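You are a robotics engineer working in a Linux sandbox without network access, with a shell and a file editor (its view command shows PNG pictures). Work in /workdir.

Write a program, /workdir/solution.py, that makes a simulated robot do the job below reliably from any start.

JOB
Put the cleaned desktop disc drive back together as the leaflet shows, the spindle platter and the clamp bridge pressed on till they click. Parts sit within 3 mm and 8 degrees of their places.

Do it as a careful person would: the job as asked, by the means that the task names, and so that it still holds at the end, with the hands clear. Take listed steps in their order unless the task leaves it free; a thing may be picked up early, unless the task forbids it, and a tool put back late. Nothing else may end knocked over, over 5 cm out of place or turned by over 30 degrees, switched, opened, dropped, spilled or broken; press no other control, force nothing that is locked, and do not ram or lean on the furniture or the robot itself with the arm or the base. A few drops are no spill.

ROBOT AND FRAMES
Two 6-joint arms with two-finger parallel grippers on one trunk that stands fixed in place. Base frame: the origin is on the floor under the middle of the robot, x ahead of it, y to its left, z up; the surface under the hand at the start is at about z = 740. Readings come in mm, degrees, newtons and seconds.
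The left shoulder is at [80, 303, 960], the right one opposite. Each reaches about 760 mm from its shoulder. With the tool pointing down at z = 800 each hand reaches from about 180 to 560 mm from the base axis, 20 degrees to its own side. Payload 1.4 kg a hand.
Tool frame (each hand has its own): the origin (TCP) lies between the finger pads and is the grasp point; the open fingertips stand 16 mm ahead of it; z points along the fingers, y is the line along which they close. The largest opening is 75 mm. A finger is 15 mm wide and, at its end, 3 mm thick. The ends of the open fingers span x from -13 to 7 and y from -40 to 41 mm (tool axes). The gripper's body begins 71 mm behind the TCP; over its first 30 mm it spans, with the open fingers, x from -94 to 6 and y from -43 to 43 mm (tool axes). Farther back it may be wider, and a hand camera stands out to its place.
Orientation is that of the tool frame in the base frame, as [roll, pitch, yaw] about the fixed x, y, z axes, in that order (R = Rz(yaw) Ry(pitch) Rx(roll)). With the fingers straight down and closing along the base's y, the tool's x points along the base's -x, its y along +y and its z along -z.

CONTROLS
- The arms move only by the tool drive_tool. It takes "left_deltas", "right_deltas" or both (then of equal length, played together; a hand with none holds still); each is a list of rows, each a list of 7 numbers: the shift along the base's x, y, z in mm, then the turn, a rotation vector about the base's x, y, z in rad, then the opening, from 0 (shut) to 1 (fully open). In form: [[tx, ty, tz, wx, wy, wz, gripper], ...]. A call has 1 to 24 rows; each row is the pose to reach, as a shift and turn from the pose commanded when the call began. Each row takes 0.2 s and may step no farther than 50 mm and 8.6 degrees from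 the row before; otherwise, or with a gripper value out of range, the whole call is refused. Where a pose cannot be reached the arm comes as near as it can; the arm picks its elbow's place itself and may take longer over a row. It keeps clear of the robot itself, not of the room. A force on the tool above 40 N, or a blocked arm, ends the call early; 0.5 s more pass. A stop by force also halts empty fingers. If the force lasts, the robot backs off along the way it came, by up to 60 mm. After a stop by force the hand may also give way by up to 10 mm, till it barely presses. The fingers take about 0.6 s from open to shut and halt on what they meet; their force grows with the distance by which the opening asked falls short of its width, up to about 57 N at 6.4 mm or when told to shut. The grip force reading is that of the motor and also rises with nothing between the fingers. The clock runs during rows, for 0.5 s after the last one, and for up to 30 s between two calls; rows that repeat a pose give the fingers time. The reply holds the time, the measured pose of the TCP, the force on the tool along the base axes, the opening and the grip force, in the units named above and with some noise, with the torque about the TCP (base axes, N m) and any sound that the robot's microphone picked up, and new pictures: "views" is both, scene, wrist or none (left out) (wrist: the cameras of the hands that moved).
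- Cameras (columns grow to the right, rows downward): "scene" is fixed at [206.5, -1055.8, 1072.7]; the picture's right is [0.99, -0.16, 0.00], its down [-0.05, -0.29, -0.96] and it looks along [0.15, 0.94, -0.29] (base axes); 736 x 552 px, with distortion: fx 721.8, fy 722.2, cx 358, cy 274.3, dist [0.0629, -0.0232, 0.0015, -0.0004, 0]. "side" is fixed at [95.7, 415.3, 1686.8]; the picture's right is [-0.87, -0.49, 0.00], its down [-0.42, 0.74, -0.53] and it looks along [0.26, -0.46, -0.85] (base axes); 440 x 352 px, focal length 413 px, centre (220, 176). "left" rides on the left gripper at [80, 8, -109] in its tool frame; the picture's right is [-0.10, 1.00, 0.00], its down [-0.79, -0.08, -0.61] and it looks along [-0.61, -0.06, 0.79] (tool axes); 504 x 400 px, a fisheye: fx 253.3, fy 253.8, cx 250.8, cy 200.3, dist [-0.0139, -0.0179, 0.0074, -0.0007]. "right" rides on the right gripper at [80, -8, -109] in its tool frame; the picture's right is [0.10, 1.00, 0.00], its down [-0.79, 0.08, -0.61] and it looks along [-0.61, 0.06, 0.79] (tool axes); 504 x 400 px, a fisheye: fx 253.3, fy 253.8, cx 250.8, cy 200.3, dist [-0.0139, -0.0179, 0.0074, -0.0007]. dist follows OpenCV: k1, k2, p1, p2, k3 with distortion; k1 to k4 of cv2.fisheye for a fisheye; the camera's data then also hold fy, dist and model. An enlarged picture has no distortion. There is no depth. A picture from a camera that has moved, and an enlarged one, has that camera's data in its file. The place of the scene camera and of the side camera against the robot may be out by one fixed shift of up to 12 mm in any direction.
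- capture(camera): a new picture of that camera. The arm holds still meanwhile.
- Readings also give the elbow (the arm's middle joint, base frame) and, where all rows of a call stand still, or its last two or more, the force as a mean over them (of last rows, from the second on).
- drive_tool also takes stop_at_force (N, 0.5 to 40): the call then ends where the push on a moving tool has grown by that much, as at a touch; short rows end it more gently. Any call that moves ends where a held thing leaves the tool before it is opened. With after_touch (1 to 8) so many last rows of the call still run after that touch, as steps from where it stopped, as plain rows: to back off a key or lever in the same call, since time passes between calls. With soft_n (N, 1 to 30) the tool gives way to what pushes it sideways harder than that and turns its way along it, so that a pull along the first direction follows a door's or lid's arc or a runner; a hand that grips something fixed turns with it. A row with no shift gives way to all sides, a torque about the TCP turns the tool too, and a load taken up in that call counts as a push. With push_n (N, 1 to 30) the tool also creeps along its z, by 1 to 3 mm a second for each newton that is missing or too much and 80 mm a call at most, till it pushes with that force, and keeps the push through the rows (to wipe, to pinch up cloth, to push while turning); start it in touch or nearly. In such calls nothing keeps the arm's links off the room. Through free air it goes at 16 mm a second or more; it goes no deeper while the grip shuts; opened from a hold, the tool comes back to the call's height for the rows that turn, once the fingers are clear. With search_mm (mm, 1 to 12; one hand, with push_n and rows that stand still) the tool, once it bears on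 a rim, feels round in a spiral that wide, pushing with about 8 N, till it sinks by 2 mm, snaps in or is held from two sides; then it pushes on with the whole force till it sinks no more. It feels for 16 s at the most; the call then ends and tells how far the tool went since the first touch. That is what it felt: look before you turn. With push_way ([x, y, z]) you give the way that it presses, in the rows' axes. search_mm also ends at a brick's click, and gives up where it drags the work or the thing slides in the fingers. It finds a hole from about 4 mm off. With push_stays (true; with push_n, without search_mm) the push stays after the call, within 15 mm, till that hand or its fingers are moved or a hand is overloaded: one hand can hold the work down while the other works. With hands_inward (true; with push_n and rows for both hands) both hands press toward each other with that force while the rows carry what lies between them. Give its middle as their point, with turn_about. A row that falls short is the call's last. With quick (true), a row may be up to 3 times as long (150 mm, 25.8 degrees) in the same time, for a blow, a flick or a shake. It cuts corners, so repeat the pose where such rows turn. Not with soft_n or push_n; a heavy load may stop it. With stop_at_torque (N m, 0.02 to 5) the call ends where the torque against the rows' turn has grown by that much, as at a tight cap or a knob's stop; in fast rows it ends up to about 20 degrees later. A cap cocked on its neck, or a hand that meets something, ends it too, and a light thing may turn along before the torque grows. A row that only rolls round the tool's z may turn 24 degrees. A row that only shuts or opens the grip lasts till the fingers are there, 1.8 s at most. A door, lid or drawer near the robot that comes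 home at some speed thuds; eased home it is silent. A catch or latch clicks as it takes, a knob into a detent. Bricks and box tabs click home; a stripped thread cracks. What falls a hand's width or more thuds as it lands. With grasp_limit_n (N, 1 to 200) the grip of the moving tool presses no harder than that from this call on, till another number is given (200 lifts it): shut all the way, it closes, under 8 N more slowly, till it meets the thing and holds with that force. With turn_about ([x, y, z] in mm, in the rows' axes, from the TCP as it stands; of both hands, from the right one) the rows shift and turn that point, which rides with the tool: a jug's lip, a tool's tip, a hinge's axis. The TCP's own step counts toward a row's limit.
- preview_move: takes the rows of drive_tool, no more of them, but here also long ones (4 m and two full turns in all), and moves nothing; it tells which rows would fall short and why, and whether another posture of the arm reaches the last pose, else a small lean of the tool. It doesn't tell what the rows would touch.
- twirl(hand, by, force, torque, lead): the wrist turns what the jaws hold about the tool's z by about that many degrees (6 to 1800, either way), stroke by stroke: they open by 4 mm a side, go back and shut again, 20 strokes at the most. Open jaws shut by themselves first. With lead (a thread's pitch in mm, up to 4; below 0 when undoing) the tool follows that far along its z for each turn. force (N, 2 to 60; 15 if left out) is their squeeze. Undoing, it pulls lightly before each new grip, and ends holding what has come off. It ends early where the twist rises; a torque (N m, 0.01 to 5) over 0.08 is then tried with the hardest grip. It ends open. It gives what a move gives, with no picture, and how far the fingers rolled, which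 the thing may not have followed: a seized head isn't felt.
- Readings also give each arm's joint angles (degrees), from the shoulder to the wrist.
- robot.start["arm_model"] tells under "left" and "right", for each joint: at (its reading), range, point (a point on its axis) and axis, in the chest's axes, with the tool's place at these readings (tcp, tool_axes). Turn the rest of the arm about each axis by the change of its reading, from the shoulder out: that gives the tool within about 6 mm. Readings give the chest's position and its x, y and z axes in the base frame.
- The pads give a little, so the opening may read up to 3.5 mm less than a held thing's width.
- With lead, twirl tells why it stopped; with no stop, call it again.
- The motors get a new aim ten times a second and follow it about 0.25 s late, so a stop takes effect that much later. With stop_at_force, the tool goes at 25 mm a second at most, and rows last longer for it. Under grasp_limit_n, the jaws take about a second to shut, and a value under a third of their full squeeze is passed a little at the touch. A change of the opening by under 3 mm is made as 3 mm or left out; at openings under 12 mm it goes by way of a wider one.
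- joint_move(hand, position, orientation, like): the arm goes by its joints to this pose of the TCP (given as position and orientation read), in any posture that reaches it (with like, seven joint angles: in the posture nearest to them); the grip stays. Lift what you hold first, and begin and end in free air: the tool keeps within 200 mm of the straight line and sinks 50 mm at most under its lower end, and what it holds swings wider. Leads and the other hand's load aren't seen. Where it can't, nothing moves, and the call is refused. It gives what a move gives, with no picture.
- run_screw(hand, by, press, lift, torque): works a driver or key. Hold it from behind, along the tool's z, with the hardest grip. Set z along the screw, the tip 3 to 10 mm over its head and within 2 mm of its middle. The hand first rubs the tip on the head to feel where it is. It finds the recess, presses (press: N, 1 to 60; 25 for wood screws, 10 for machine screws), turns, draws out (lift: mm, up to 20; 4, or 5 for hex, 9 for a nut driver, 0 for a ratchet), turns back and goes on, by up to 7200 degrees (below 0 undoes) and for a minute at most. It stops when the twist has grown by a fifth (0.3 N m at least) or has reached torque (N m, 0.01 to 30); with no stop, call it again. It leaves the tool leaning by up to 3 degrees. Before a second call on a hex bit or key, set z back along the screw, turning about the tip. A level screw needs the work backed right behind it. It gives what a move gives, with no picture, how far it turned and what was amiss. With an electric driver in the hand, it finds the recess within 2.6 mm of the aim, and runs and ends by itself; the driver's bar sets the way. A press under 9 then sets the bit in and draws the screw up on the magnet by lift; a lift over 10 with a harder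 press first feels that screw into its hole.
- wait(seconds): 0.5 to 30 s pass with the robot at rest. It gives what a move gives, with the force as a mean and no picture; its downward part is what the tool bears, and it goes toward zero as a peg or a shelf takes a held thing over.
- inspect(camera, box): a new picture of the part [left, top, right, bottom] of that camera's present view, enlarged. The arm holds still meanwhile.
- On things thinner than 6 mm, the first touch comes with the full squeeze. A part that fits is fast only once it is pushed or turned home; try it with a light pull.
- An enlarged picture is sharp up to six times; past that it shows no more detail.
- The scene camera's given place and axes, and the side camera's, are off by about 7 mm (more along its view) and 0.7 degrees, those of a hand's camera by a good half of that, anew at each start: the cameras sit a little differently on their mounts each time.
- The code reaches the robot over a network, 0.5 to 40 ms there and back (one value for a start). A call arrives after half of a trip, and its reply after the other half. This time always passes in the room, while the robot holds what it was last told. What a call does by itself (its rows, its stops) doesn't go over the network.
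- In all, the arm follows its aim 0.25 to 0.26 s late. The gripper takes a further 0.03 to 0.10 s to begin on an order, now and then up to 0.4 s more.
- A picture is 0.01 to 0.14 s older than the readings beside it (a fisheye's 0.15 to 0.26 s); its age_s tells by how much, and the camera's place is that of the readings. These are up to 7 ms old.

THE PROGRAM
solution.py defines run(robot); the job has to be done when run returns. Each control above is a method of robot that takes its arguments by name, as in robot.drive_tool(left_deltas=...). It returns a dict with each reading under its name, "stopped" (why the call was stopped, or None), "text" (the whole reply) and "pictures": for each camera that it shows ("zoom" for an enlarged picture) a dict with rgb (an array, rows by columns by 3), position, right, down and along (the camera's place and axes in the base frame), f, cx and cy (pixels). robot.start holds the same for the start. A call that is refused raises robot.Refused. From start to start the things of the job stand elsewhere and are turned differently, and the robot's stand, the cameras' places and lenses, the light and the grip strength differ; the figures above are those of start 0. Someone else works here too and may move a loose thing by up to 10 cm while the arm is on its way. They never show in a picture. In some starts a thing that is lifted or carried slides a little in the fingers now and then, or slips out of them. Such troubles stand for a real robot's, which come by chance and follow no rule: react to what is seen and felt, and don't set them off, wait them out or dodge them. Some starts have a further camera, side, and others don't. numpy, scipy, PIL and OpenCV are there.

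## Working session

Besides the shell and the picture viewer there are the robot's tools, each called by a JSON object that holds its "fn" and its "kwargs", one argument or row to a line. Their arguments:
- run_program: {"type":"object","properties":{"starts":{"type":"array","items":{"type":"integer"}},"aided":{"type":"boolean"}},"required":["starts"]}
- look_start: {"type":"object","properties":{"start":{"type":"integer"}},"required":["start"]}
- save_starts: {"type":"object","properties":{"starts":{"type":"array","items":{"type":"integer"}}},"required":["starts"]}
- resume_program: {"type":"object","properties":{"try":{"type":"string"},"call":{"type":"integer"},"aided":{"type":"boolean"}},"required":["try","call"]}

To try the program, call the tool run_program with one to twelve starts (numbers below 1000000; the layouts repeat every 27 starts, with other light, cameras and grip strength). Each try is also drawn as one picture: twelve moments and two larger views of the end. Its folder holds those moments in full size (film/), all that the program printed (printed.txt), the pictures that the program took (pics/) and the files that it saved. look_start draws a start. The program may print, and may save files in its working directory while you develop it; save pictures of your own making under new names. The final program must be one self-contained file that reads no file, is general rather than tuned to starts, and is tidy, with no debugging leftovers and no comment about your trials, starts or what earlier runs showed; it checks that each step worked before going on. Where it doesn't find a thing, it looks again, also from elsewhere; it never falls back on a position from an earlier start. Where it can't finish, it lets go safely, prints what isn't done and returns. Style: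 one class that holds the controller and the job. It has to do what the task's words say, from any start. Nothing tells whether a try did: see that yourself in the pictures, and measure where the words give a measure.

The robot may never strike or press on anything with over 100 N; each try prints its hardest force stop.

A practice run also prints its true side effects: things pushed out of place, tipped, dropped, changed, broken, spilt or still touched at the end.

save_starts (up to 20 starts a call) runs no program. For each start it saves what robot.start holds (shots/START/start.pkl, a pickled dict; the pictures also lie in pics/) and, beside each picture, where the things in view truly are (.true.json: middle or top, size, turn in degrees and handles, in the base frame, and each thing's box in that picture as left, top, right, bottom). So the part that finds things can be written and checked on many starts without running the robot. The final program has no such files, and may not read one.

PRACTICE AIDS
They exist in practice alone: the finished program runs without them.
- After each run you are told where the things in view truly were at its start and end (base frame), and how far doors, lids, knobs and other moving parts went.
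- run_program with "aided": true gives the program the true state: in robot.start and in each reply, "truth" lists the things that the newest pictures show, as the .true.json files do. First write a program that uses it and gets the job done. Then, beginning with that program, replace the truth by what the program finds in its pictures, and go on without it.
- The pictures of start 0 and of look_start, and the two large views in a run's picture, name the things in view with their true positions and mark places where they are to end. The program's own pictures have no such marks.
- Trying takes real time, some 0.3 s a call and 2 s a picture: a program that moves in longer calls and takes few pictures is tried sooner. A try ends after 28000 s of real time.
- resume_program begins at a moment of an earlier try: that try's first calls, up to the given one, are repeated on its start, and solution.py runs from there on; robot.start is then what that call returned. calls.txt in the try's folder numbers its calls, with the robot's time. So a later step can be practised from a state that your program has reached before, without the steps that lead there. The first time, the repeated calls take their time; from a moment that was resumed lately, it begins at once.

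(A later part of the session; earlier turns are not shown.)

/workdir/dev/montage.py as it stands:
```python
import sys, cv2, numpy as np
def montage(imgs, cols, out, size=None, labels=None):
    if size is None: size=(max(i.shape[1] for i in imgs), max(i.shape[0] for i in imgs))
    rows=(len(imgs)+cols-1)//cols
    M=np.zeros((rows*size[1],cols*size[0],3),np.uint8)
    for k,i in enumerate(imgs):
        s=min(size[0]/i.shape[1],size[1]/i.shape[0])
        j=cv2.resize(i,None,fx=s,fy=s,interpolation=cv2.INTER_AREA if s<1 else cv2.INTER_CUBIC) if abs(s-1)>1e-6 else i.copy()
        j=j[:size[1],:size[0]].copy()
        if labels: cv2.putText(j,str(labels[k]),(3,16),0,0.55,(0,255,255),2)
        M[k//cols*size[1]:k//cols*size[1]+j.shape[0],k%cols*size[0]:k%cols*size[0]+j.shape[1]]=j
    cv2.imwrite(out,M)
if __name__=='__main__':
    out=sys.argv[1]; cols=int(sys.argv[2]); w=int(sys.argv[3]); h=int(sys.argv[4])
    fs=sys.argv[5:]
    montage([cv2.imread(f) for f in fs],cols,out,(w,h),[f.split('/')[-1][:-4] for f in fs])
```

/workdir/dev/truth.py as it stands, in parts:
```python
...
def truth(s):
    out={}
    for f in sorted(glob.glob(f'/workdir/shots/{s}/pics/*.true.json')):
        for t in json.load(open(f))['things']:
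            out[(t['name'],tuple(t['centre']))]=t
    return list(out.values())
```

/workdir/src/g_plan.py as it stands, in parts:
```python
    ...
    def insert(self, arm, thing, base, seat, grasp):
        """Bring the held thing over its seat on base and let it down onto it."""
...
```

```bash
cd /workdir; cat src/f_core.py src/g_plan.py
```

```text
# ---------------------------------------------------------------- the controller

UP = np.array([0.0, 0.0, 1.0])
ON_TABLE = spread((3, 3, 0.3), (0.3, 0.3, 3))
IN_HAND = spread(1.5, 4)


class DriveAssembly:
    """Finds the parts, keeps an estimate of them and of the arms' errors, and builds the drive."""

    def __init__(self, robot):
        self.robot, self.reply = robot, robot.start
        self.kinds = {kind.name: kind for kind in drive_parts()}
        for kind in self.kinds.values():
            kind.reliefs = reliefs_of(kind.body)
            kind.grasps, kind.families = grasps_of(kind)
        self.doubt = np.zeros((0, 0))
        self.things = []
        self.arms = [self.new_arm('left', 1), self.new_arm('right', -1)]

    # ------------------------------------------------------------ the estimate

    def new_block(self, covariance):
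        self.doubt = block_diag(self.doubt, covariance)
        return np.arange(len(self.doubt) - len(covariance), len(self.doubt))

    def new_arm(self, hand, side):
        start = self.robot.start
        links = links_of(start['arm_model'][hand], np.array(start['chest position']))
        tool, lens = read_tool(start, hand), start['pictures'][hand]
        joints = backward(links, tool)[0]
        return Record(hand=hand, side=side, links=links, lens=lens, mount=inverse(tool) @ camera_place(lens),
                      errors=np.zeros(len(ARM_DOUBTS)), block=self.new_block(np.diag(ARM_DOUBTS ** 2)),
                      joints=joints, home=joints, looked_from=joints, opening=75.0,
                      width=start[hand + '_grip_width'], load=None)

    def new_thing(self, kind, place, covariance):
        thing = Record(kind=kind, pose=place, holder=None, block=self.new_block(covariance), seat=None)
        self.things.append(thing)
        return thing

    def reset(self, thing, holder, place, covariance):
        """Start a thing's estimate afresh at a place in the base frame, riding on holder."""
        thing.holder, thing.pose = holder, inverse(self.where(holder)) @ place
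        self.doubt[thing.block, :] = self.doubt[:, thing.block] = 0
        self.loosen(thing, covariance)

    def loosen(self, thing, covariance):
        self.doubt[np.ix_(thing.block, thing.block)] += covariance

    def where(self, item):
        """The pose of an arm's tool or of a thing in the base frame."""
        if item is None:
            return np.eye(4)
        if hasattr(item, 'hand'):
            return tool_at(item, item.joints)
        return self.where(item.holder) @ item.pose

    def camera(self, arm):
        return nudged(self.where(arm) @ arm.mount, arm.errors[MOUNT])

    def influence(self, item):
        """How each number of the estimate moves an item, as steps in the base frame."""
        steps = np.zeros((6, len(self.doubt)))
        if hasattr(item, 'hand'):
            tool = self.where(item)
            changed = [tool_at(item, item.joints, item.errors + 1e-4 * way) for way in np.eye(len(item.errors))]
            steps[:, item.block] = adjoint(tool) @ np.array([step_between(tool, c) for c in changed]).T / 1e-4
        elif item is not None:
            steps = self.influence(item.holder)
            steps[:, item.block] += adjoint(self.where(item))
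        return steps

    def sighting(self, arm, item):
        """An item's pose in an arm's camera, and how each number of the estimate changes it."""
        camera, place = self.camera(arm), self.where(item)
        steps = self.influence(item) - self.influence(arm)
        steps[:, arm.block[MOUNT]] -= adjoint(camera)
        return inverse(camera) @ place, adjoint(inverse(place)) @ steps

    def absorb(self, arm, item, found):
        """Correct the estimate by a fit (an iterated Kalman step)."""
        damping = np.linalg.inv(np.eye(6) + found.information @ found.bias)
        information, pull = damping @ found.information, damping @ found.pull
        done = np.zeros(len(self.doubt))
        for _ in range(2):
            expected, slope = self.sighting(arm, item)
            gain = self.doubt @ slope.T @ np.linalg.inv(np.eye(6) + information @ slope @ self.doubt @ slope.T)
            step = gain @ (information @ (step_between(expected, found.place) + slope @ done) + pull) - done
            done += step
            for other in self.arms:
                other.errors += step[other.block]
            for thing in self.things:
                thing.pose = nudged(thing.pose, step[thing.block])
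        self.doubt -= gain @ information @ slope @ self.doubt
        self.doubt = (self.doubt + self.doubt.T) / 2

    def forget_play(self, arm):
        """The play in an arm is another after each move."""
        travel = np.degrees(np.abs(arm.joints - arm.looked_from)) @ [1, 1, 1, 0.5, 0.5, 0.3]
        keep = np.exp(-travel / 40) * (1 - 0.04 * min(1.0, travel))
        play = arm.block[PLAY]
        arm.errors[PLAY] *= keep
        self.doubt[play, :] *= keep
        self.doubt[:, play] *= keep
        self.doubt[play, play] += (1 - keep ** 2) * ARM_DOUBTS[PLAY] ** 2
        arm.looked_from = arm.joints

    # ------------------------------------------------------------ looking

    def take(self, reply):
        self.reply = reply
        for arm in self.arms:
            if arm.hand + '_position' in reply:
                arm.joints = backward(arm.links, read_tool(reply, arm.hand))[0]
                arm.width = reply[arm.hand + '_grip_width']
        return reply

    def zoom(self, arm, box):
        picture = self.robot.inspect(camera=arm.hand, box=[int(v) for v in box])['pictures']['zoom']
        arm.joints = backward(arm.links, camera_place(picture) @ inverse(arm.mount))[0]
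        self.forget_play(arm)
        return view_of(picture)

    def zoom_on(self, arm, points, border=8):
        """An enlarged picture that shows these points of the base frame."""
        size = np.array(arm.lens['rgb'].shape[1::-1])
        pixels = np.clip(fisheye_pixels(arm.lens, apply(inverse(self.camera(arm)), points)), 0, size)
        half = np.clip(np.ptp(pixels, axis=0).max() / 2 + border, 32, 125)
        middle = np.clip((pixels.min(0) + pixels.max(0)) / 2, half, size - half)
        return self.zoom(arm, np.r_[middle - half, middle + half])

    def scene_for(self, arm, but):
        """Everything known, apart from one item, as models in an arm's camera."""
        back = inverse(self.camera(arm))
        scene = [(thing.kind.body, back @ self.where(thing)) for thing in self.things if thing is not but]
        return scene + [(gripper_model(arm.width), back @ self.where(arm))] * (but is not arm)

    def fit_item(self, arm, view, item, extra=0, yaws=(0,)):
        body = gripper_model(arm.width) if item is arm else item.kind.body
        expected, slope = self.sighting(arm, item)
        covariance = 1.5 * slope @ self.doubt @ slope.T + spread(0.7, 0.5) + extra
        return fit(view, body, expected, covariance, self.scene_for(arm, item), yaws)

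    def measure(self, arm, view, item):
        """Correct the estimate by what a picture shows of an item; tells whether it showed."""
        found = self.fit_item(arm, view, item)
        good = found is not None and found.match > (0.8 if item is arm else item.kind.match)
        if good:
            self.absorb(arm, item, found)
        return good

    def look(self, arm, thing, focus=None):
        self.forget_play(arm)
        expected, slope = self.sighting(arm, thing)
        unsure = np.sqrt(np.linalg.eigvalsh(slope[:3] @ self.doubt @ slope[:3].T)[-1]) / np.linalg.norm(expected[:3, 3])
        points = apply(self.where(thing), thing.kind.body.points) if focus is None else focus
        return self.measure(arm, self.zoom_on(arm, points, 6 + 2 * unsure * arm.lens['f']), thing)

    def look_at_fingers(self, arm):
        tips = apply(self.where(arm), [(0, side * (arm.width / 2 + 8), z) for side in (-1, 1) for z in (16, -25)])
        return self.measure(arm, self.zoom_on(arm, tips, 15), arm)

    # ------------------------------------------------------------ moving

    def run_rows(self, arm, readings, hold=2, pace=25, **options):
        """Drive through tool poses as the arm reads them; tells whether it got to the end."""
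        origin = last = forward(arm.links, arm.joints)
        path = []
        for reading in readings:
            shift, turn = reading[:3, 3] - last[:3, 3], rotation_vector(reading[:3, :3] @ last[:3, :3].T)
            count = int(max(np.linalg.norm(shift) / pace, np.linalg.norm(turn) / np.radians(7.5))) + 1
            path += [pose(last[:3, 3] + shift * share, rotation(turn * share) @ last[:3, :3])
                     for share in np.arange(1, count + 1) / count]
            last = reading
        path += [last] * hold
        for first in range(0, len(path), 24):
            rows = [[*(step[:3, 3] - origin[:3, 3]).tolist(), *rotation_vector(step[:3, :3] @ origin[:3, :3].T).tolist(),
                     arm.opening / 75] for step in path[first:first + 24]]
            if self.take(self.robot.drive_tool(**{arm.hand + '_deltas': rows}, **options))['stopped']:
                return False
            origin = path[first + len(rows) - 1]
        return True

    def go(self, arm, tools, **options):
        """Drive the tool through true poses."""
        joints = joints_for(arm, np.array(tools).reshape(-1, 4, 4))[0]
        return self.run_rows(arm, forward(arm.links, np.clip(joints, *arm.links.limits.T)), **options)

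    def set_fingers(self, arm, opening, hold=2, **options):
        arm.opening = float(np.clip(opening, 0, 75))
        return self.run_rows(arm, [], hold=hold, **options)

    def gaps(self, points, margin, but=()):
        """How far points are above the table and all that stands on it."""
        gaps = points[..., 2] - TABLE_Z
        low, high = points.reshape(-1, 3).min(0), points.reshape(-1, 3).max(0)
        for thing in self.things:
            place, reach = self.where(thing), thing.kind.body.radius + margin + 5
            near = np.all((place[:2, 3] > low[:2] - reach) & (place[:2, 3] < high[:2] + reach))
            if near and not any(thing is other for other in but):
                gaps = np.minimum(gaps, gaps_over(thing.kind.reliefs, place, points, margin))
        return gaps

    def travel(self, arm, target, margin=18):
        """Rise, cross over everything in between and come down at the target."""
        goal = np.clip(joints_for(arm, target)[0], *arm.links.limits.T)
        count = int(np.degrees(np.abs(goal - arm.joints)) @ [1, 1, 1, 0.5, 0.4, 0.4] / 1.5) + 2
        tools = tool_at(arm, np.linspace(arm.joints, goal, count))
        points = gripper_points(round(max(arm.width, arm.opening)))
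        if arm.load:
            points = np.vstack([points, apply(arm.load.pose, outline(arm.load.kind.body, 1e3 * UP, 8)[0])])
        swept = points @ tools[:, :3, :3].transpose(0, 2, 1) + tools[:, None, :3, 3]
        levels = tools[:, 2, 3] + margin - self.gaps(swept, WIDE, [arm.load]).min(1)
        levels[[0, -1]] = np.maximum(levels[[0, -1]], tools[[0, -1], 2, 3])
        tools[:, 2, 3] = np.minimum(np.maximum.accumulate(levels), np.maximum.accumulate(levels[::-1])[::-1])
        return self.go(arm, [*thinned(tools), target])

    # ------------------------------------------------------------ choosing grasps

    def posture_costs(self, arm, kind, places):
        """The cost of each grasp of a kind at each of these places, clearance aside."""
        tools = np.asarray(places)[..., None, :, :] @ np.array([grasp.tool for grasp in kind.grasps])
        raised = tools.copy()
        raised[..., 2, 3] += HOVER
        return (np.maximum(posture_cost(arm, tools), posture_cost(arm, raised))
                + [grasp.cost / 2 for grasp in kind.grasps])

    def grasp_costs(self, arm, thing, place, but=()):
        """The cost of each grasp of a thing at a place; infinite where the gripper has no room."""
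        costs = self.posture_costs(arm, thing.kind, place)
        usable = np.flatnonzero(np.isfinite(costs))
        if len(usable):
            points = apply(place, np.array([thing.kind.grasps[index].points for index in usable]))
            tight, roomy = (self.gaps(points, margin, [thing, *but]).min(1) for margin in (TIGHT, ROOMY))
            costs[usable] += np.where(tight < -0.5, np.inf, np.where(roomy < -0.5, 0.8, 0))
        return costs

    def best_transfer(self, thing, source, goal, but=()):
        """The cheapest way for one arm to take a thing from source to goal, or None."""
        best = None
        for arm in self.arms:
            taking = self.grasp_costs(arm, thing, source, but)
            if np.isfinite(taking).any():
                giving = self.grasp_costs(arm, thing, goal, but)
                for family in thing.kind.families:
                    first, second = family[taking[family].argmin()], family[giving[family].argmin()]
                    cost = taking[first] + giving[second]
                    if cost < (best.cost if best else np.inf):
                        best = Record(cost=cost, arm=arm, take=thing.kind.grasps[first],
                                      give=thing.kind.grasps[second], goal=goal)
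        return best

    # ------------------------------------------------------------ taking and putting down

    def miss(self, arm, target):
        return target[:3, 3] - self.where(arm)[:3, 3]

    def sink(self, arm, target, step=2.0, tolerance=0.8):
        """Come down through free air in short corrected steps, which keeps the joints' friction steady."""
        for _ in range(25):
            miss = self.miss(arm, target)
            if miss[2] > -0.6 and np.hypot(*miss[:2]) < tolerance:
                return True
            left = max(0.0, -miss[2] - max(step, -miss[2] - 3 * step))
            self.go(arm, [shifted(target, UP * left)], hold=1, pace=4)
            tolerance += 0.1 * (left == 0)
        return False

    def shift(self, arm, shift, **options):
        return self.run_rows(arm, [shifted(forward(arm.links, arm.joints), shift)], **options)

    def lower(self, arm, level, give=4.0):
        """Go straight down to a level; tells by how much something held the tool up."""
        held_up = 0.0
        while held_up < give and self.where(arm)[2, 3] > level + 0.3:
            height = self.where(arm)[2, 3] - level
            drop = float(np.clip(height, 1.0, 3.0))
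            self.shift(arm, -UP * drop, hold=1, pace=1.6)
            held_up = max(0.0, held_up + drop - (height - self.where(arm)[2, 3] + level))
        return self.where(arm)[2, 3] - level

    def pick(self, arm, thing, grasp):
        """Take a thing up; tells whether it is in the hand."""
        def target():
            return self.where(thing) @ grasp.tool

        arm.opening = grasp.opening
        self.travel(arm, shifted(target(), UP * HOVER))
        if not self.look(arm, thing):
            return False
        self.go(arm, [shifted(target(), UP * (thing.kind.body.high[2] - grasp.level + 6))])
        if not self.look(arm, thing):
            return False
        self.sink(arm, shifted(target(), UP * 1.0), tolerance=1.2)
        self.lower(arm, target()[2, 3], give=2)
        self.set_fingers(arm, 0, hold=6, grasp_limit_n=thing.kind.squeeze)
        arm.load = thing
        self.reset(thing, arm, self.where(thing), IN_HAND)
        self.go(arm, [shifted(self.where(arm), UP * 25)], pace=6)
        return self.look(arm, thing)

    def tool_for(self, thing, goal, grasp):
        """Where the tool must be for the thing that it holds to be at goal."""
        if thing.kind.turns is None:
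            twist = grasp.tool[:3, :3] @ thing.pose[:3, :3]
            goal = goal @ pose(yaw=np.degrees(np.arctan2(twist[1, 0] - twist[0, 1], twist[0, 0] + twist[1, 1])))
        return goal @ inverse(thing.pose)

    def let_go(self, arm, holder, covariance):
        thing, arm.load = arm.load, None
        self.reset(thing, holder, self.where(thing), covariance)
        self.set_fingers(arm, arm.width + 7, hold=4, grasp_limit_n=200)

    def set_down(self, arm, thing, goal, grasp):
        """Stand the held thing on the table."""
        self.travel(arm, shifted(self.tool_for(thing, goal, grasp), UP * 15))
        self.loosen(thing, IN_HAND)
        self.look(arm, thing)
        target = self.tool_for(thing, goal, grasp)
        self.sink(arm, shifted(target, UP * 5), tolerance=4)
        self.lower(arm, target[2, 3] - 6, give=3)
        self.let_go(arm, None, ON_TABLE)
        self.reset(thing, None, levelled(thing.pose, TABLE_Z), ON_TABLE)
        self.go(arm, [shifted(self.where(arm), UP * HOVER)], pace=10)
        return self.look(arm, thing)

    def insert(self, arm, thing, base, seat, grasp):
        """Bring the held thing over its seat on base and let it down onto it."""
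        kind = thing.kind

        def target(height):
            return shifted(self.tool_for(thing, self.where(base) @ seat, grasp), UP * height)

        def look():
            self.loosen(thing, IN_HAND)
            around = apply(self.where(base) @ seat, [(x, y, 5) for x in (-50, 50) for y in (-50, 50)])
            return self.look(arm, thing) and self.look(arm, base, around)

        self.travel(arm, target(kind.entry + 18))
        look()
        self.sink(arm, target(kind.entry + 7), tolerance=1.5)
        look()
        self.sink(arm, target(kind.entry + 0.5), tolerance=0.6)
        print('  entry miss', self.miss(arm, target(kind.entry)))
        left = self.lower(arm, target(-1)[2, 3])
        print('  left', left, self.miss(arm, target(0)), self.reply[arm.hand + '_wrist_force'], self.reply['text'].count('sound'))
        return left
```

```bash
cd /workdir; cat dev/debug.py dev/x3.py dev/x4.py dev/build.py dev/env.py dev/off.py dev/truth.py dev/vis.py dev/m.sh dev/calib.py; ls runs; ls shots/0 shots/0/pics
```

```text
import time, pickle
np.set_printoptions(precision=1,suppress=True,linewidth=190)
NAMES={'drive chassis':'chassis','controller board':'board','rubber damper':'damper','motor deck':'deck','laser pickup':'pickup','large gear':'white gear','small gear':'red gear','medium gear':'yellow gear','disc loader':'loader','clamp disc':'clamp','spindle platter':'platter','clamp bridge':'bridge'}
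def truth_pose(t):
    zc=t['centre'][2]-t['size'][2]/2 if t['tilt'] else t['foot_top_z'][0]
    return pose([t['centre'][0],t['centre'][1],zc],yaw=t['yaw'])
def fmt(e): return '%s %s'%(e[:3],np.degrees(e[3:]))
class Debug(DriveAssembly):
    count=0; verbose=True; log=[]; t0=time.time()
    def fit_item(self,arm,view,item,*a,**k):
        expected,slope=self.sighting(arm,item)
        f=super().fit_item(arm,view,item,*a,**k); name='fingers' if item is arm else item.kind.name
        Debug.count+=1; im=(255*(view.image[...,::-1]/255)**.75).astype(np.uint8).copy()
        if f:
            for p,m,w in zip(project(view,apply(f.place,f.edges.points)),f.miss,f.weight):
                cv2.circle(im,tuple(np.rint(p*16).astype(int)),14,(0,255,0) if abs(m)<1 and w>0.05*f.weight.max() else (0,0,255),-1,cv2.LINE_AA,4)
        cv2.imwrite('f%03d_%s.jpg'%(Debug.count,name.replace(' ','')),im)
        if self.verbose: print('   f%03d %s %s'%(Debug.count,arm.hand[0],name),'none' if not f else 'm=%.2f n=%d %s'%(f.match,f.support,fmt(step_between(expected,f.place))))
        if f: Debug.log.append(dict(n=Debug.count,hand=arm.hand,name=name,joints=arm.joints,place=f.place,information=f.information,match=f.match,expected=expected,f=view.f,centre=view.centre,held=getattr(item,'holder',None) is arm,scene=[(t.kind.name,inverse(self.camera(arm))@self.where(t)) for t in self.things if t is not item],tool=inverse(self.camera(arm))@self.where(arm),width=arm.width,jpg=cv2.imencode('.jpg',view.image[...,::-1].astype(np.uint8),[1,95])[1]))
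        return f
    def from_truth(self):
        for t in self.robot.start['truth']:
            if t['name'] in NAMES: self.new_thing(self.kinds[NAMES[t['name']]],truth_pose(t),spread((.5,.5,.3),(.3,.3,.5)) if not t['tilt'] else spread(3,6))
    def named(self,name): return [t for t in self.things if t.kind.name==name]
    def dump(self): pickle.dump(Debug.log,open('fits.pkl','wb'))

class Timed:
    def __init__(s,r): s.r=r; s.start=r.start; s.Refused=r.Refused; s.T={}
    def __getattr__(s,n):
        def f(**k):
            t=time.time(); o=getattr(s.r,n)(**k); e=s.T.setdefault(n,[0,0,0]); e[0]+=1; e[1]+=time.time()-t; e[2]+=len(k.get('left_deltas',k.get('right_deltas',[]))); return o
        return f
def run(robot):
    j=Debug(robot); j.from_truth(); ch=j.named('chassis')[0]
    first=[(t.pose[:2,3].copy(),t.kind.body.radius) for t in j.things if t.kind.name in('board','loader','bridge','deck')]
    for arm in j.arms:
        j.look_at_fingers(arm)
        for n in ('board','bridge','loader','deck','chassis'):
            t=j.named(n)[0]; u=fisheye_pixels(arm.lens,apply(inverse(j.camera(arm)),t.pose[None,:3,3]))[0]
            if 30<u[0]<470 and 30<u[1]<290: j.look(arm,t)
    def park(arm): j.travel(arm,tool_at(arm,arm.home))
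    def use(arm):
        for o in j.arms:
            if o is not arm and np.abs(o.joints-o.home).max()>.1: park(o)
    def sound(): return [l for l in j.reply['text'].split('\n') if not l.startswith(('left','right','chest','t:'))]
    try:
      for kind in list(j.kinds.values())[1:]:
        for k,seat in enumerate(kind.seats):
            base=j.named(kind.base)[0]
            cands=[t for t in j.named(kind.name) if t.seat is None]
            th=min(cands,key=lambda t:np.linalg.norm(t.pose[:2,3]-ch.pose[:2,3]))
            def direct(src):
                opts=[(j.best_transfer(th,src,j.where(base)@seat@pose(yaw=y)),y) for y in (kind.turns or (0,))]
                return min(((p,y) for p,y in opts if p),key=lambda e:e[0].cost,default=(None,0))
            p,y=direct(th.pose)
            if p is None or p.cost>4:
                spots=[(x,yy) for x in range(310,480,25) for yy in range(-400,400,25) if all(np.linalg.norm(np.array([x,yy])-c)>r+kind.body.radius+5 for c,r in first+[(j.where(t)[:2,3],t.kind.body.radius) for t in j.things if t is not th])]
                spots=sorted(spots,key=lambda s:np.hypot(s[0]-350,s[1]))[:8]; best=None
                for s_ in spots:
                    for yaw in range(0,360,30) if kind.turns else (0,):
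                        mid=pose((*s_,TABLE_Z),yaw=yaw); a=j.best_transfer(th,th.pose,mid)
                        b=a and direct(mid)[0]
                        if b and (best is None or a.cost+b.cost<best[0]): best=(a.cost+b.cost,a)
                if best is None and p is None: print('NO WAY',kind.name); continue
                if best:
                    a=best[1]; print('relay',kind.name,a.arm.hand,a.take.tilt,a.goal[:3,3],'%.1f'%best[0]); use(a.arm)
                    ok=j.pick(a.arm,th,a.take); print('  pick',ok,a.arm.width)
                    j.set_down(a.arm,th,a.goal,a.give); p,y=direct(th.pose)
            print('==',kind.name,k,p.arm.hand,'tilt',p.take.tilt,'w',p.take.width,'cost %.1f'%p.cost,'t=%.0f'%j.reply['t'],'real %.0f'%(time.time()-Debug.t0)); use(p.arm); arm=p.arm
            ok=j.pick(arm,th,p.take); print('  pick',ok,arm.width,j.reply[arm.hand+'_grasp_force'],fmt(step_between(inverse(p.take.tool),th.pose)))
            if not ok: return
            S=seat@pose(yaw=y); j.insert(arm,th,base,S,p.give)
            if kind.clicks:
                for i in range(8):
                    j.shift(arm,-UP*4,hold=2,pace=4); print('  press',j.where(arm)[:3,3],j.reply[arm.hand+'_wrist_force'],sound())
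                    if 'click' in j.reply['text']: break
                j.shift(arm,UP*4*i,hold=2,pace=8)
            j.let_go(arm,base,spread(2,3)); j.go(arm,[shifted(j.where(arm),UP*HOVER)],pace=10)
            j.look(arm,base); j.look(arm,th); th.seat=k
            print('  seated',fmt(step_between(S,th.pose)),th.pose[:3,3])
      for a in j.arms: park(a)
    finally: j.dump()
def run(robot):
    robot=Timed(robot); j=Debug(robot); j.from_truth(); ch=j.named('chassis')[0]; Debug.verbose=False
    arm=j.arms[1]; j.look_at_fingers(arm); j.look(arm,j.named('deck')[0]); j.look(arm,ch); rng=np.random.default_rng(1)
    try:
      for name in ('board','damper','yellow gear'):
        kind=j.kinds[name]; th=min(j.named(name),key=lambda t:np.linalg.norm(t.pose[:2,3]-[350,-300])); seat=kind.seats[0]
        j.arms=j.arms[::-1][:1] if False else j.arms
        p=j.best_transfer(th,th.pose,j.where(ch)@seat); arm=p.arm
        ok=j.pick(arm,th,p.take); print(name,'pick',ok,arm.hand,arm.width,j.reply[arm.hand+'_grasp_force'],fmt(step_between(inverse(p.take.tool),th.pose)))
        if not ok: return
        def target(h): return shifted(j.tool_for(th,j.where(ch)@seat,p.give),UP*h)
        def look(): j.look(arm,ch,apply(j.where(ch)@seat,[(x,y,5) for x in (-50,50) for y in (-50,50)]))
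        j.travel(arm,target(kind.entry+12)); j.look(arm,th); look()
        for off in (0.7,1.2,1.6,2.0,2.5,0):
            a=rng.uniform(0,6.3); o=off*np.array([np.cos(a),np.sin(a),0])
            j.loosen(th,IN_HAND); j.look(arm,th)
            j.sink(arm,shifted(target(kind.entry+2),o),tolerance=.6)
            for n in range(4):
                look(); m=j.miss(arm,shifted(target(kind.entry+2),o))
                if np.hypot(*m[:2])<.5: break
                j.sink(arm,shifted(target(kind.entry+2),o),tolerance=.4)
            s='off %s looks %d:'%(-j.miss(arm,target(0)),n+1); tot=0
            for k in range(14):
                j.shift(arm,-UP*2,hold=2,pace=1.1); tot+=2; m=-j.miss(arm,target(0)); F=j.reply[arm.hand+'_wrist_force']; s+=' %.1f/%.1f'%(m[2],F[2])
                if F[2]>7 or (m[2]<kind.entry-7 and off): break
            look(); print(s,-j.miss(arm,target(0)),F)
            if off: j.shift(arm,UP*(tot+8),pace=6)
        j.let_go(arm,ch,spread(2,3)); j.go(arm,[shifted(j.where(arm),UP*HOVER)],pace=10)
        j.look(arm,ch); j.look(arm,th); print('  seated',th.pose[:3,3],tilt_of(th.pose))
    finally: j.dump(); print(robot.T,time.time()-Debug.t0)
import sys,glob
src=''.join(open(f).read() for f in sorted(glob.glob('/workdir/src/[a-z]_*.py')))
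for extra in sys.argv[1:]: src+='\n\n'+open('/workdir/dev/'+extra+'.py').read()
open('/workdir/solution.py','w').write(src); compile(src,'solution.py','exec'); print(len(src.splitlines()),'lines')
import os,glob
exec(compile(''.join(open(f).read() for f in sorted(glob.glob('/workdir/src/[a-z]_*.py'))),'src','exec'))
exec(open('/workdir/dev/vis.py').read())
np.set_printoptions(precision=2,suppress=True,linewidth=190)
NAMES={'drive chassis':'chassis','controller board':'board','rubber damper':'damper','motor deck':'deck','laser pickup':'pickup','large gear':'white gear','small gear':'red gear','medium gear':'yellow gear','disc loader':'loader','clamp disc':'clamp','spindle platter':'platter','clamp bridge':'bridge'}
exec(open('/workdir/dev/env.py').read())
from truth import truth
exec(open('/workdir/dev/debug.py').read())
def offline(s):
    st=pickle.load(open(f'/workdir/shots/{s}/start.pkl','rb')); st['truth']=truth(s)
    j=Debug(Record(start=st)); j.from_truth(); return j
import json,glob
def truth(s):
    out={}
    for f in sorted(glob.glob(f'/workdir/shots/{s}/pics/*.true.json')):
        for t in json.load(open(f))['things']:
            out[(t['name'],tuple(t['centre']))]=t
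    return list(out.values())
import pickle,glob,sys,time
sys.path.insert(0,'/workdir/dev')
from montage import montage
def load_views(name=None):
    out=[]
    for f in sorted(glob.glob('/workdir/runs/*/views.pkl')):
        for v in pickle.load(open(f,'rb')):
            if name is None or v['name']==name: v['src']=f.split('/')[-2]; out.append(v)
    return out
def campose(p):
    A=np.c_[p['right'],p['down'],p['along']]; u,s,vt=np.linalg.svd(A); return pose(p['position'],u@vt)
def draw(view,f,z=1,gamma=.75):
    im=(255*(view.image[...,::-1]/255)**gamma).astype(np.uint8); im=cv2.resize(im,None,fx=z,fy=z,interpolation=cv2.INTER_CUBIC)
    for ff in (f if isinstance(f,list) else [f]):
        if ff is None: continue
        px=project(view,apply(ff.place,ff.edges.points))
        for p,m,w in zip(px,ff.miss,ff.weight):
            cv2.circle(im,tuple(np.rint(((p+.5)*z-.5)*16).astype(int)),14,(0,255,0) if abs(m)<1 and w>0.25*ff.weight.max()*.2 else (0,0,255),-1,cv2.LINE_AA,4)
    return im
def rectify(view,place,z,half,s):
    xs=np.arange(-half[0],half[0],1/s); ys=np.arange(half[1],-half[1],-1/s); X,Y=np.meshgrid(xs,ys)
    u=project(view,apply(place,np.dstack([X,Y,X*0+z]))).astype(np.float32)
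    im=cv2.remap((255*(view.image[...,::-1]/255)**.75).astype(np.uint8),u,None,cv2.INTER_CUBIC)
    o=im.copy()
    for x in range(-int(half[0]//10)*10,int(half[0]),10):
        c=int((x+half[0])*s); cv2.line(o,(c,0),(c,len(ys)),(0,255,255),1); cv2.putText(im,str(x),(c+2,12),0,.4,(0,0,255)); cv2.putText(o,str(x),(c+2,12),0,.4,(0,0,255))
    for y in range(-int(half[1]//10)*10,int(half[1]),10):
        c=int((half[1]-y)*s); cv2.line(o,(0,c),(len(xs),c),(0,255,255),1); cv2.putText(im,str(y),(0,c-2),0,.4,(0,0,255)); cv2.putText(o,str(y),(0,c-2),0,.4,(0,0,255))
    return cv2.addWeighted(im,.65,o,.35,0)
def truth_pose(t):
    zc=t['centre'][2]-t['size'][2]/2 if t['tilt'] else t['foot_top_z'][0]
    return pose([t['centre'][0],t['centre'][1],zc],yaw=t['yaw'])
#!/bin/bash
# m.sh run cols size n1 n2 ...
d=$(ls -d /workdir/runs/$1_start* | head -1); [ -d /workdir/runs/$1 ] && d=/workdir/runs/$1; c=$2; s=$3; shift 3; fs=""
for n in "$@"; do fs="$fs $(ls $d/f$(printf %03d $n)_*.jpg)"; done
python3 /workdir/dev/montage.py /workdir/view/a.png $c $s $s $fs
for f in ('src/a_geom.py','src/c_fit.py','dev/pmodels.py','dev/vis.py'): exec(open('/workdir/'+f).read())
np.set_printoptions(precision=2,suppress=True,linewidth=170)
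FIX={'motor deck':['t','hx','h0','h1'],'controller board':['t','hx','hy'],'disc loader':['t','x','e'],'clamp bridge':['t','hx'],'large gear':['R'],'medium gear':['R'],'small gear':['R'],'rubber damper':['R'],'spindle platter':['R'],'clamp disc':['R']}
def calib(name,iters=3):
    fn,par=PM[name]; par=dict(par); p0=dict(par); keys=[k for k in par if k not in FIX.get(name,[])]
    Vs=load_views(name); views=[view_of(v['pic']) for v in Vs]
    pri=[v['place'] if 'place' in v else inverse(campose(v['pic']))@truth_pose(v['truth']) for v in Vs]; cur=[None]*len(Vs)
    for it in range(iters):
        m=fn(Record(**par)); H=np.eye(len(keys))/.7**2; g=H@np.array([p0[k]-par[k] for k in keys]); fits=[]
        ms=[[fn(Record(**{**par,k:par[k]+e})) for e in (1e-3,-1e-3)] for k in keys]
        for i,(v,view) in enumerate(zip(Vs,views)):
            sc=v['hand']=='scene'; C=spread(9 if sc else 8,(.7 if sc else 2.5) if not v['truth']['tilt'] else 6)
            if cur[i] is None: f=fit(view,m,pri[i],C,yaws=(-3,0,3))
            else: f=refine(view,m,cur[i],pri[i],C,[],4)
            fits.append(f)
            if f is None: continue
            cur[i]=f.place
            if f.match<.5: continue
            f=refine(view,m,cur[i],pri[i],C,[],2)
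            e=f.edges; eye=inverse(f.place)[:3,3]; base=outline(m,eye,e.spacing)[0]
            J=pixel_jacobian(view,f.place,e.points,f.normals); Jp=np.zeros((len(J),len(keys)))
            for k,pair in enumerate(ms):
                for mm,eps in zip(pair,(1e-3,-1e-3)):
                    q=outline(mm,eye,e.spacing)[0]
                    if len(q)==len(base): Jp[:,k]=(J[:,:3]*(q-base)[e.index]).sum(1)/eps; break
            W=f.weight*4; A=J.T@(J*W[:,None])+np.linalg.inv(C); Bm=Jp.T@(J*W[:,None])
            H+=Jp.T@(Jp*W[:,None])-Bm@np.linalg.solve(A,Bm.T); g+=Jp.T@(W*f.miss)-Bm@np.linalg.solve(A,J.T@(W*f.miss)+np.linalg.inv(C)@step_between(f.place,pri[i]))
        d=np.linalg.solve(H,g); sd=np.sqrt(np.diag(np.linalg.inv(H)))
        for k,x in zip(keys,d): par[k]+=float(np.clip(x,-.6,.6))
    print(name,'match',np.array([f.match if f else 0 for f in fits]))
    print('  ',' '.join(f"{k}={par[k]:.2f}"+('?' if s>.15 else '') for k,s in zip(keys,sd)))
    return par,views,fits
if __name__=='__main__':
    P=json.load(open('dev/params.json')) if os.path.exists('dev/params.json') else {}
    ims=[]
    for n in PM:
        if len(sys.argv)>1 and not any(a in n for a in sys.argv[1:]): continue
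        P[n],views,fits=calib(n,5)
        pickle.dump([draw(v,f) for v,f in zip(views,fits)],open(f'view/{n}.pkl','wb'))
    json.dump(P,open('dev/params.json','w'))
002_start1
004_start4
005_start0
006_start16
006_start26
007_start0
007_start15
007_start17
007_start23
007_start9
008_start6
009_start6
010_start6
011_start6
012_start21
013_start21
shots/0:
pics
start.pkl

shots/0/pics:
000_left.json
000_left.png
000_left.true.json
000_right.json
000_right.png
000_right.true.json
000_scene.json
000_scene.png
000_scene.true.json
000_side.json
000_side.png
000_side.true.json
```

```bash
cd /workdir; export OMP_NUM_THREADS=1 OPENBLAS_NUM_THREADS=1; python3 -c "
import sys; sys.path.insert(0,'dev')
from truth import truth
for t in truth(21): print(t)
"; cat runs/013_start21/printed.txt; ls runs/004_start4/pics | head -30; ls runs/013_start21 | head -20
```

```text
{'name': 'drive chassis', 'centre': [454.0, -10.0, 762.0], 'size': [146.0, 170.0, 44.0], 'yaw': 94.0, 'tilt': 0, 'foot_top_z': [740.0, 784.0], 'box': [128, 214, 231, 303]}
{'name': 'controller board', 'centre': [550.0, -380.0, 753.0], 'size': [54.0, 60.0, 8.0], 'yaw': -126.0, 'tilt': 0, 'foot_top_z': [749.0, 757.0], 'box': [229, 137, 254, 155]}
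{'name': 'rubber damper', 'centre': [464.0, -364.0, 744.0], 'size': [13.0, 12.0, 9.0], 'yaw': 13.0, 'tilt': 0, 'foot_top_z': [740.0, 749.0]}
{'name': 'rubber damper', 'centre': [313.0, -369.0, 744.0], 'size': [13.0, 12.0, 9.0], 'yaw': 78.0, 'tilt': 0, 'foot_top_z': [740.0, 749.0], 'box': [313, 186, 319, 192]}
{'name': 'rubber damper', 'centre': [573.0, -79.0, 744.0], 'size': [13.0, 12.0, 9.0], 'yaw': -46.0, 'tilt': 0, 'foot_top_z': [740.0, 749.0]}
{'name': 'rubber damper', 'centre': [618.0, -262.0, 744.0], 'size': [13.0, 12.0, 9.0], 'yaw': -11.0, 'tilt': 0, 'foot_top_z': [740.0, 749.0]}
{'name': 'motor deck', 'centre': [416.0, -259.0, 754.0], 'size': [96.0, 102.0, 16.0], 'yaw': -36.0, 'tilt': 5, 'foot_top_z': [740.0, 768.0], 'box': [232, 178, 283, 216]}
{'name': 'laser pickup', 'centre': [467.0, -439.0, 745.0], 'size': [44.0, 22.0, 10.0], 'yaw': -93.0, 'tilt': 0, 'foot_top_z': [740.0, 749.0], 'box': [271, 141, 287, 154]}
{'name': 'large gear', 'centre': [549.0, -157.0, 747.0], 'size': [36.0, 36.0, 15.0], 'yaw': 77.0, 'tilt': 0, 'foot_top_z': [740.0, 755.0], 'box': [182, 191, 198, 205]}
{'name': 'small gear', 'centre': [560.0, -480.0, 747.0], 'size': [20.0, 20.0, 15.0], 'yaw': 136.0, 'tilt': 0, 'foot_top_z': [740.0, 755.0], 'box': [255, 122, 263, 130]}
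{'name': 'medium gear', 'centre': [314.0, -46.0, 747.0], 'size': [28.0, 28.0, 15.0], 'yaw': 176.0, 'tilt': 0, 'foot_top_z': [740.0, 755.0], 'box': [234, 274, 249, 288]}
{'name': 'disc loader', 'centre': [546.0, 171.0, 756.0], 'size': [128.0, 170.0, 19.0], 'yaw': -83.0, 'tilt': 0, 'foot_top_z': [747.0, 766.0], 'box': [37, 251, 142, 326]}
{'name': 'clamp disc', 'centre': [619.0, -100.0, 746.0], 'size': [33.0, 33.0, 12.0], 'yaw': -21.0, 'tilt': 0, 'foot_top_z': [740.0, 752.0], 'box': [146, 192, 160, 204]}
{'name': 'spindle platter', 'centre': [409.0, -450.0, 745.0], 'size': [28.0, 27.0, 11.0], 'yaw': 133.0, 'tilt': 0, 'foot_top_z': [740.0, 751.0], 'box': [294, 151, 305, 160]}
{'name': 'clamp bridge', 'centre': [471.0, 293.0, 753.0], 'size': [146.0, 40.0, 8.0], 'yaw': -7.0, 'tilt': 0, 'foot_top_z': [749.0, 757.0]}
{'name': 'antistatic pad', 'centre': [471.0, 293.0, 744.0], 'size': [28.0, 90.0, 9.0], 'yaw': -97.0, 'tilt': 0, 'foot_top_z': [740.0, 749.0]}
board pick True right 13.1 27.9 [ 0.9 -0.2 -0.3] [-0.9 -0.1  0.1]
off [-0.9 -0.   9.9] looks 4: 9.5/0.1 7.8/0.7 6.9/0.3 5.0/0.1 3.2/-0.2 1.3/0.6 [-0.   0.4  1.7] [-0.4, -0.6, 0.6]
off [ 0.8  0.2 11.1] looks 4: 10.6/0.3 9.8/0.2 9.3/0.7 7.8/1.7 7.7/2.3 7.6/2.8 7.4/3.3 7.3/3.2 7.1/5.2 7.0/4.5 6.5/4.4 6.3/5.1 6.2/5.8 6.1/6.1 [2.9 1.6 7.5] [-0.7, -0.3, 6.1]
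off [ 1.1  0.9 10.5] looks 4: 9.5/0.1 8.1/-0.4 7.7/2.0 7.5/1.9 7.4/2.8 7.2/4.0 6.3/3.6 6.5/3.8 6.4/5.7 6.3/6.9 6.1/5.6 6.0/6.5 5.9/8.6 [0.7 2.6 7.6] [0.8, 0.2, 8.6]
off [ 2.  -0.8 11. ] looks 4: 10.7/-0.6 10.6/-0.1 9.9/0.8 8.4/-0.6 7.6/0.6 7.5/1.5 7.3/1.5 7.2/2.7 7.1/3.1 7.0/3.3 6.9/4.8 6.7/5.3 6.6/5.3 6.1/5.8 [3.3 0.1 7.6] [-0.4, 1.3, 5.8]
off [-1.1  1.8 11.2] looks 4: 11.2/-1.0 10.8/0.5 9.3/0.6 7.9/1.0 7.8/1.9 7.6/2.0 7.5/2.8 7.3/3.1 7.2/4.3 7.0/5.2 6.9/5.5 6.7/5.8 6.4/6.3 6.3/7.1 [0.8 3.6 8. ] [-1.1, 0.2, 7.1]
off [ 0.2 -0.1 11.1] looks 4: 11.2/-0.3 10.1/1.1 9.6/0.8 8.4/0.7 7.9/1.4 7.7/2.5 7.6/2.9 7.5/3.2 7.2/4.2 7.1/4.9 6.9/4.8 6.8/4.7 6.7/6.5 6.5/6.8 [1.9 2.2 8.1] [-0.3, 0.4, 6.8]
  seated [ 1.4 18.2  7.2] 8.996772390121476
damper pick True right 11.7 3.8 [-0.3 -0.7  1. ] [0.1 1.6 1.4]
off [ 0.2 -0.7 20. ] looks 1: 19.9/-0.6 18.0/0.2 17.8/0.6 17.5/0.1 14.3/1.0 10.8/0.5 [-1.  -1.  10.9] [-0.2, -1.2, 0.5]
off [-0.8  0.7 20.5] looks 4: 20.1/4.3 20.0/3.1 19.8/3.4 14.4/0.5 10.8/0.3 [-1.8 -1.7 10.7] [-0.4, 0.1, 0.3]
off [-1.1 -0.5 20.6] looks 4: 20.3/-0.1 19.7/0.8 19.1/0.9 17.5/0.6 12.7/1.3 12.4/0.6 10.9/-0.2 [-1.4 -1.6 10.7] [0.4, -0.3, -0.2]
off [ 1.2  0.  18.9] looks 4: 18.5/1.0 18.1/0.4 17.3/1.0 16.2/0.3 15.7/0.2 14.2/1.6 13.9/1.8 13.7/2.7 13.3/3.0 13.0/4.2 12.8/3.7 12.6/4.5 12.3/5.4 12.2/5.7 [-0.1 -0.9 12.7] [-0.9, -0.7, 5.7]
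off [ 0.2 -2.2 20. ] looks 4: 18.2/0.7 16.3/2.1 16.0/0.5 15.2/-0.3 13.3/0.9 13.0/1.7 12.7/1.8 12.5/2.0 12.3/3.4 12.3/4.0 12.0/4.6 11.8/4.6 11.2/6.3 [-0.3 -1.1 12.6] [-0.2, -0.2, 6.3]
off [ 0.1 -0.2 18.8] looks 2: 18.5/0.2 17.8/-0.1 17.5/-0.2 16.2/0.3 15.1/-0.2 13.2/1.7 12.9/1.3 12.7/1.3 12.5/2.1 12.2/3.1 12.1/3.2 11.9/5.0 11.7/4.5 11.4/5.5 [-0.5 -1.  12.4] [-0.7, -0.8, 5.5]
  seated [-40.9  64.6  10.4] 0.6370024861332885
yellow gear pick False right 12.1 19.5 [-1.2 -1.1  2.3] [-0.4  0.1  0.4]
{'inspect': [87, 68.48157334327698, 0], 'drive_tool': [465, 530.6349446773529, 1449]} 610.3903450965881
000_left.json
000_left.png
000_right.json
000_right.png
000_scene.json
000_scene.png
000_side.json
000_side.png
001_zoom.json
001_zoom.png
002_zoom.json
002_zoom.png
003_zoom.json
003_zoom.png
004_zoom.json
004_zoom.png
005_zoom.json
005_zoom.png
006_zoom.json
006_zoom.png
007_zoom.json
007_zoom.png
008_zoom.json
008_zoom.png
009_zoom.json
009_zoom.png
010_zoom.json
010_zoom.png
011_zoom.json
011_zoom.png
calls.txt
f001_fingers.jpg
f002_deck.jpg
f003_chassis.jpg
f004_board.jpg
f005_board.jpg
f006_board.jpg
f007_board.jpg
f008_chassis.jpg
f009_board.jpg
f010_chassis.jpg
f011_chassis.jpg
f012_chassis.jpg
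f013_chassis.jpg
f014_chassis.jpg
f015_board.jpg
f016_chassis.jpg
f017_chassis.jpg
f018_chassis.jpg
f019_chassis.jpg
```

View /workdir/start0/pics/000_side.png

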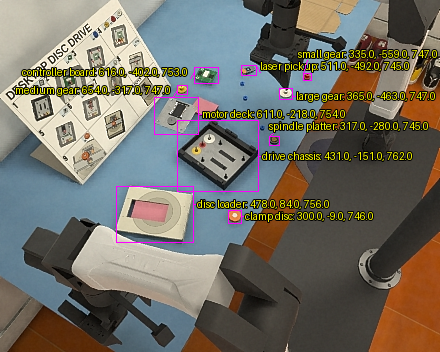

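```bash
cd /workdir; ls runs/004_start4/pics/*.png; cat runs/004_start4/calls.txt | cut -c1-160; ls view | head -50; ls runs/002_start1/pics/*.png runs/005_start0/pics/*.png | head -40
```

```text
runs/004_start4/pics/000_left.png
runs/004_start4/pics/000_right.png
runs/004_start4/pics/000_scene.png
runs/004_start4/pics/000_side.png
runs/004_start4/pics/001_zoom.png
runs/004_start4/pics/002_zoom.png
runs/004_start4/pics/003_zoom.png
runs/004_start4/pics/004_zoom.png
runs/004_start4/pics/005_zoom.png
runs/004_start4/pics/006_zoom.png
runs/004_start4/pics/007_zoom.png
runs/004_start4/pics/008_zoom.png
runs/004_start4/pics/009_zoom.png
runs/004_start4/pics/010_zoom.png
runs/004_start4/pics/011_zoom.png
runs/004_start4/pics/012_zoom.png
runs/004_start4/pics/013_zoom.png
runs/004_start4/pics/014_zoom.png
1 0.1 s inspect
2 0.1 s inspect
3 0.1 s inspect
4 0.1 s inspect
5 0.2 s inspect
6 0.2 s inspect
7 0.2 s inspect
8 0.3 s inspect
9 0.3 s inspect
10 0.3 s inspect
11 0.4 s inspect
12 0.4 s inspect
13 0.5 s inspect
14 0.5 s inspect
a.png
b.png
clamp bridge.pkl
clamp disc.pkl
controller board.pkl
disc loader.pkl
drive chassis.pkl
large gear.pkl
laser pickup.pkl
medium gear.pkl
motor deck.pkl
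rubber damper.pkl
small gear.pkl
spindle platter.pkl
runs/002_start1/pics/000_left.png
runs/002_start1/pics/000_right.png
runs/002_start1/pics/000_scene.png
runs/002_start1/pics/000_side.png
runs/005_start0/pics/000_left.png
runs/005_start0/pics/000_right.png
runs/005_start0/pics/000_scene.png
runs/005_start0/pics/000_side.png
```

```bash
cd /workdir; export OMP_NUM_THREADS=1; python3 dev/montage.py view/a.png 4 400 400 runs/004_start4/pics/000_scene.png runs/004_start4/pics/0{01,02,03,04,05,06,07,08,09,10,11,12,13,14}_zoom.png
```

```text
(no output)
```

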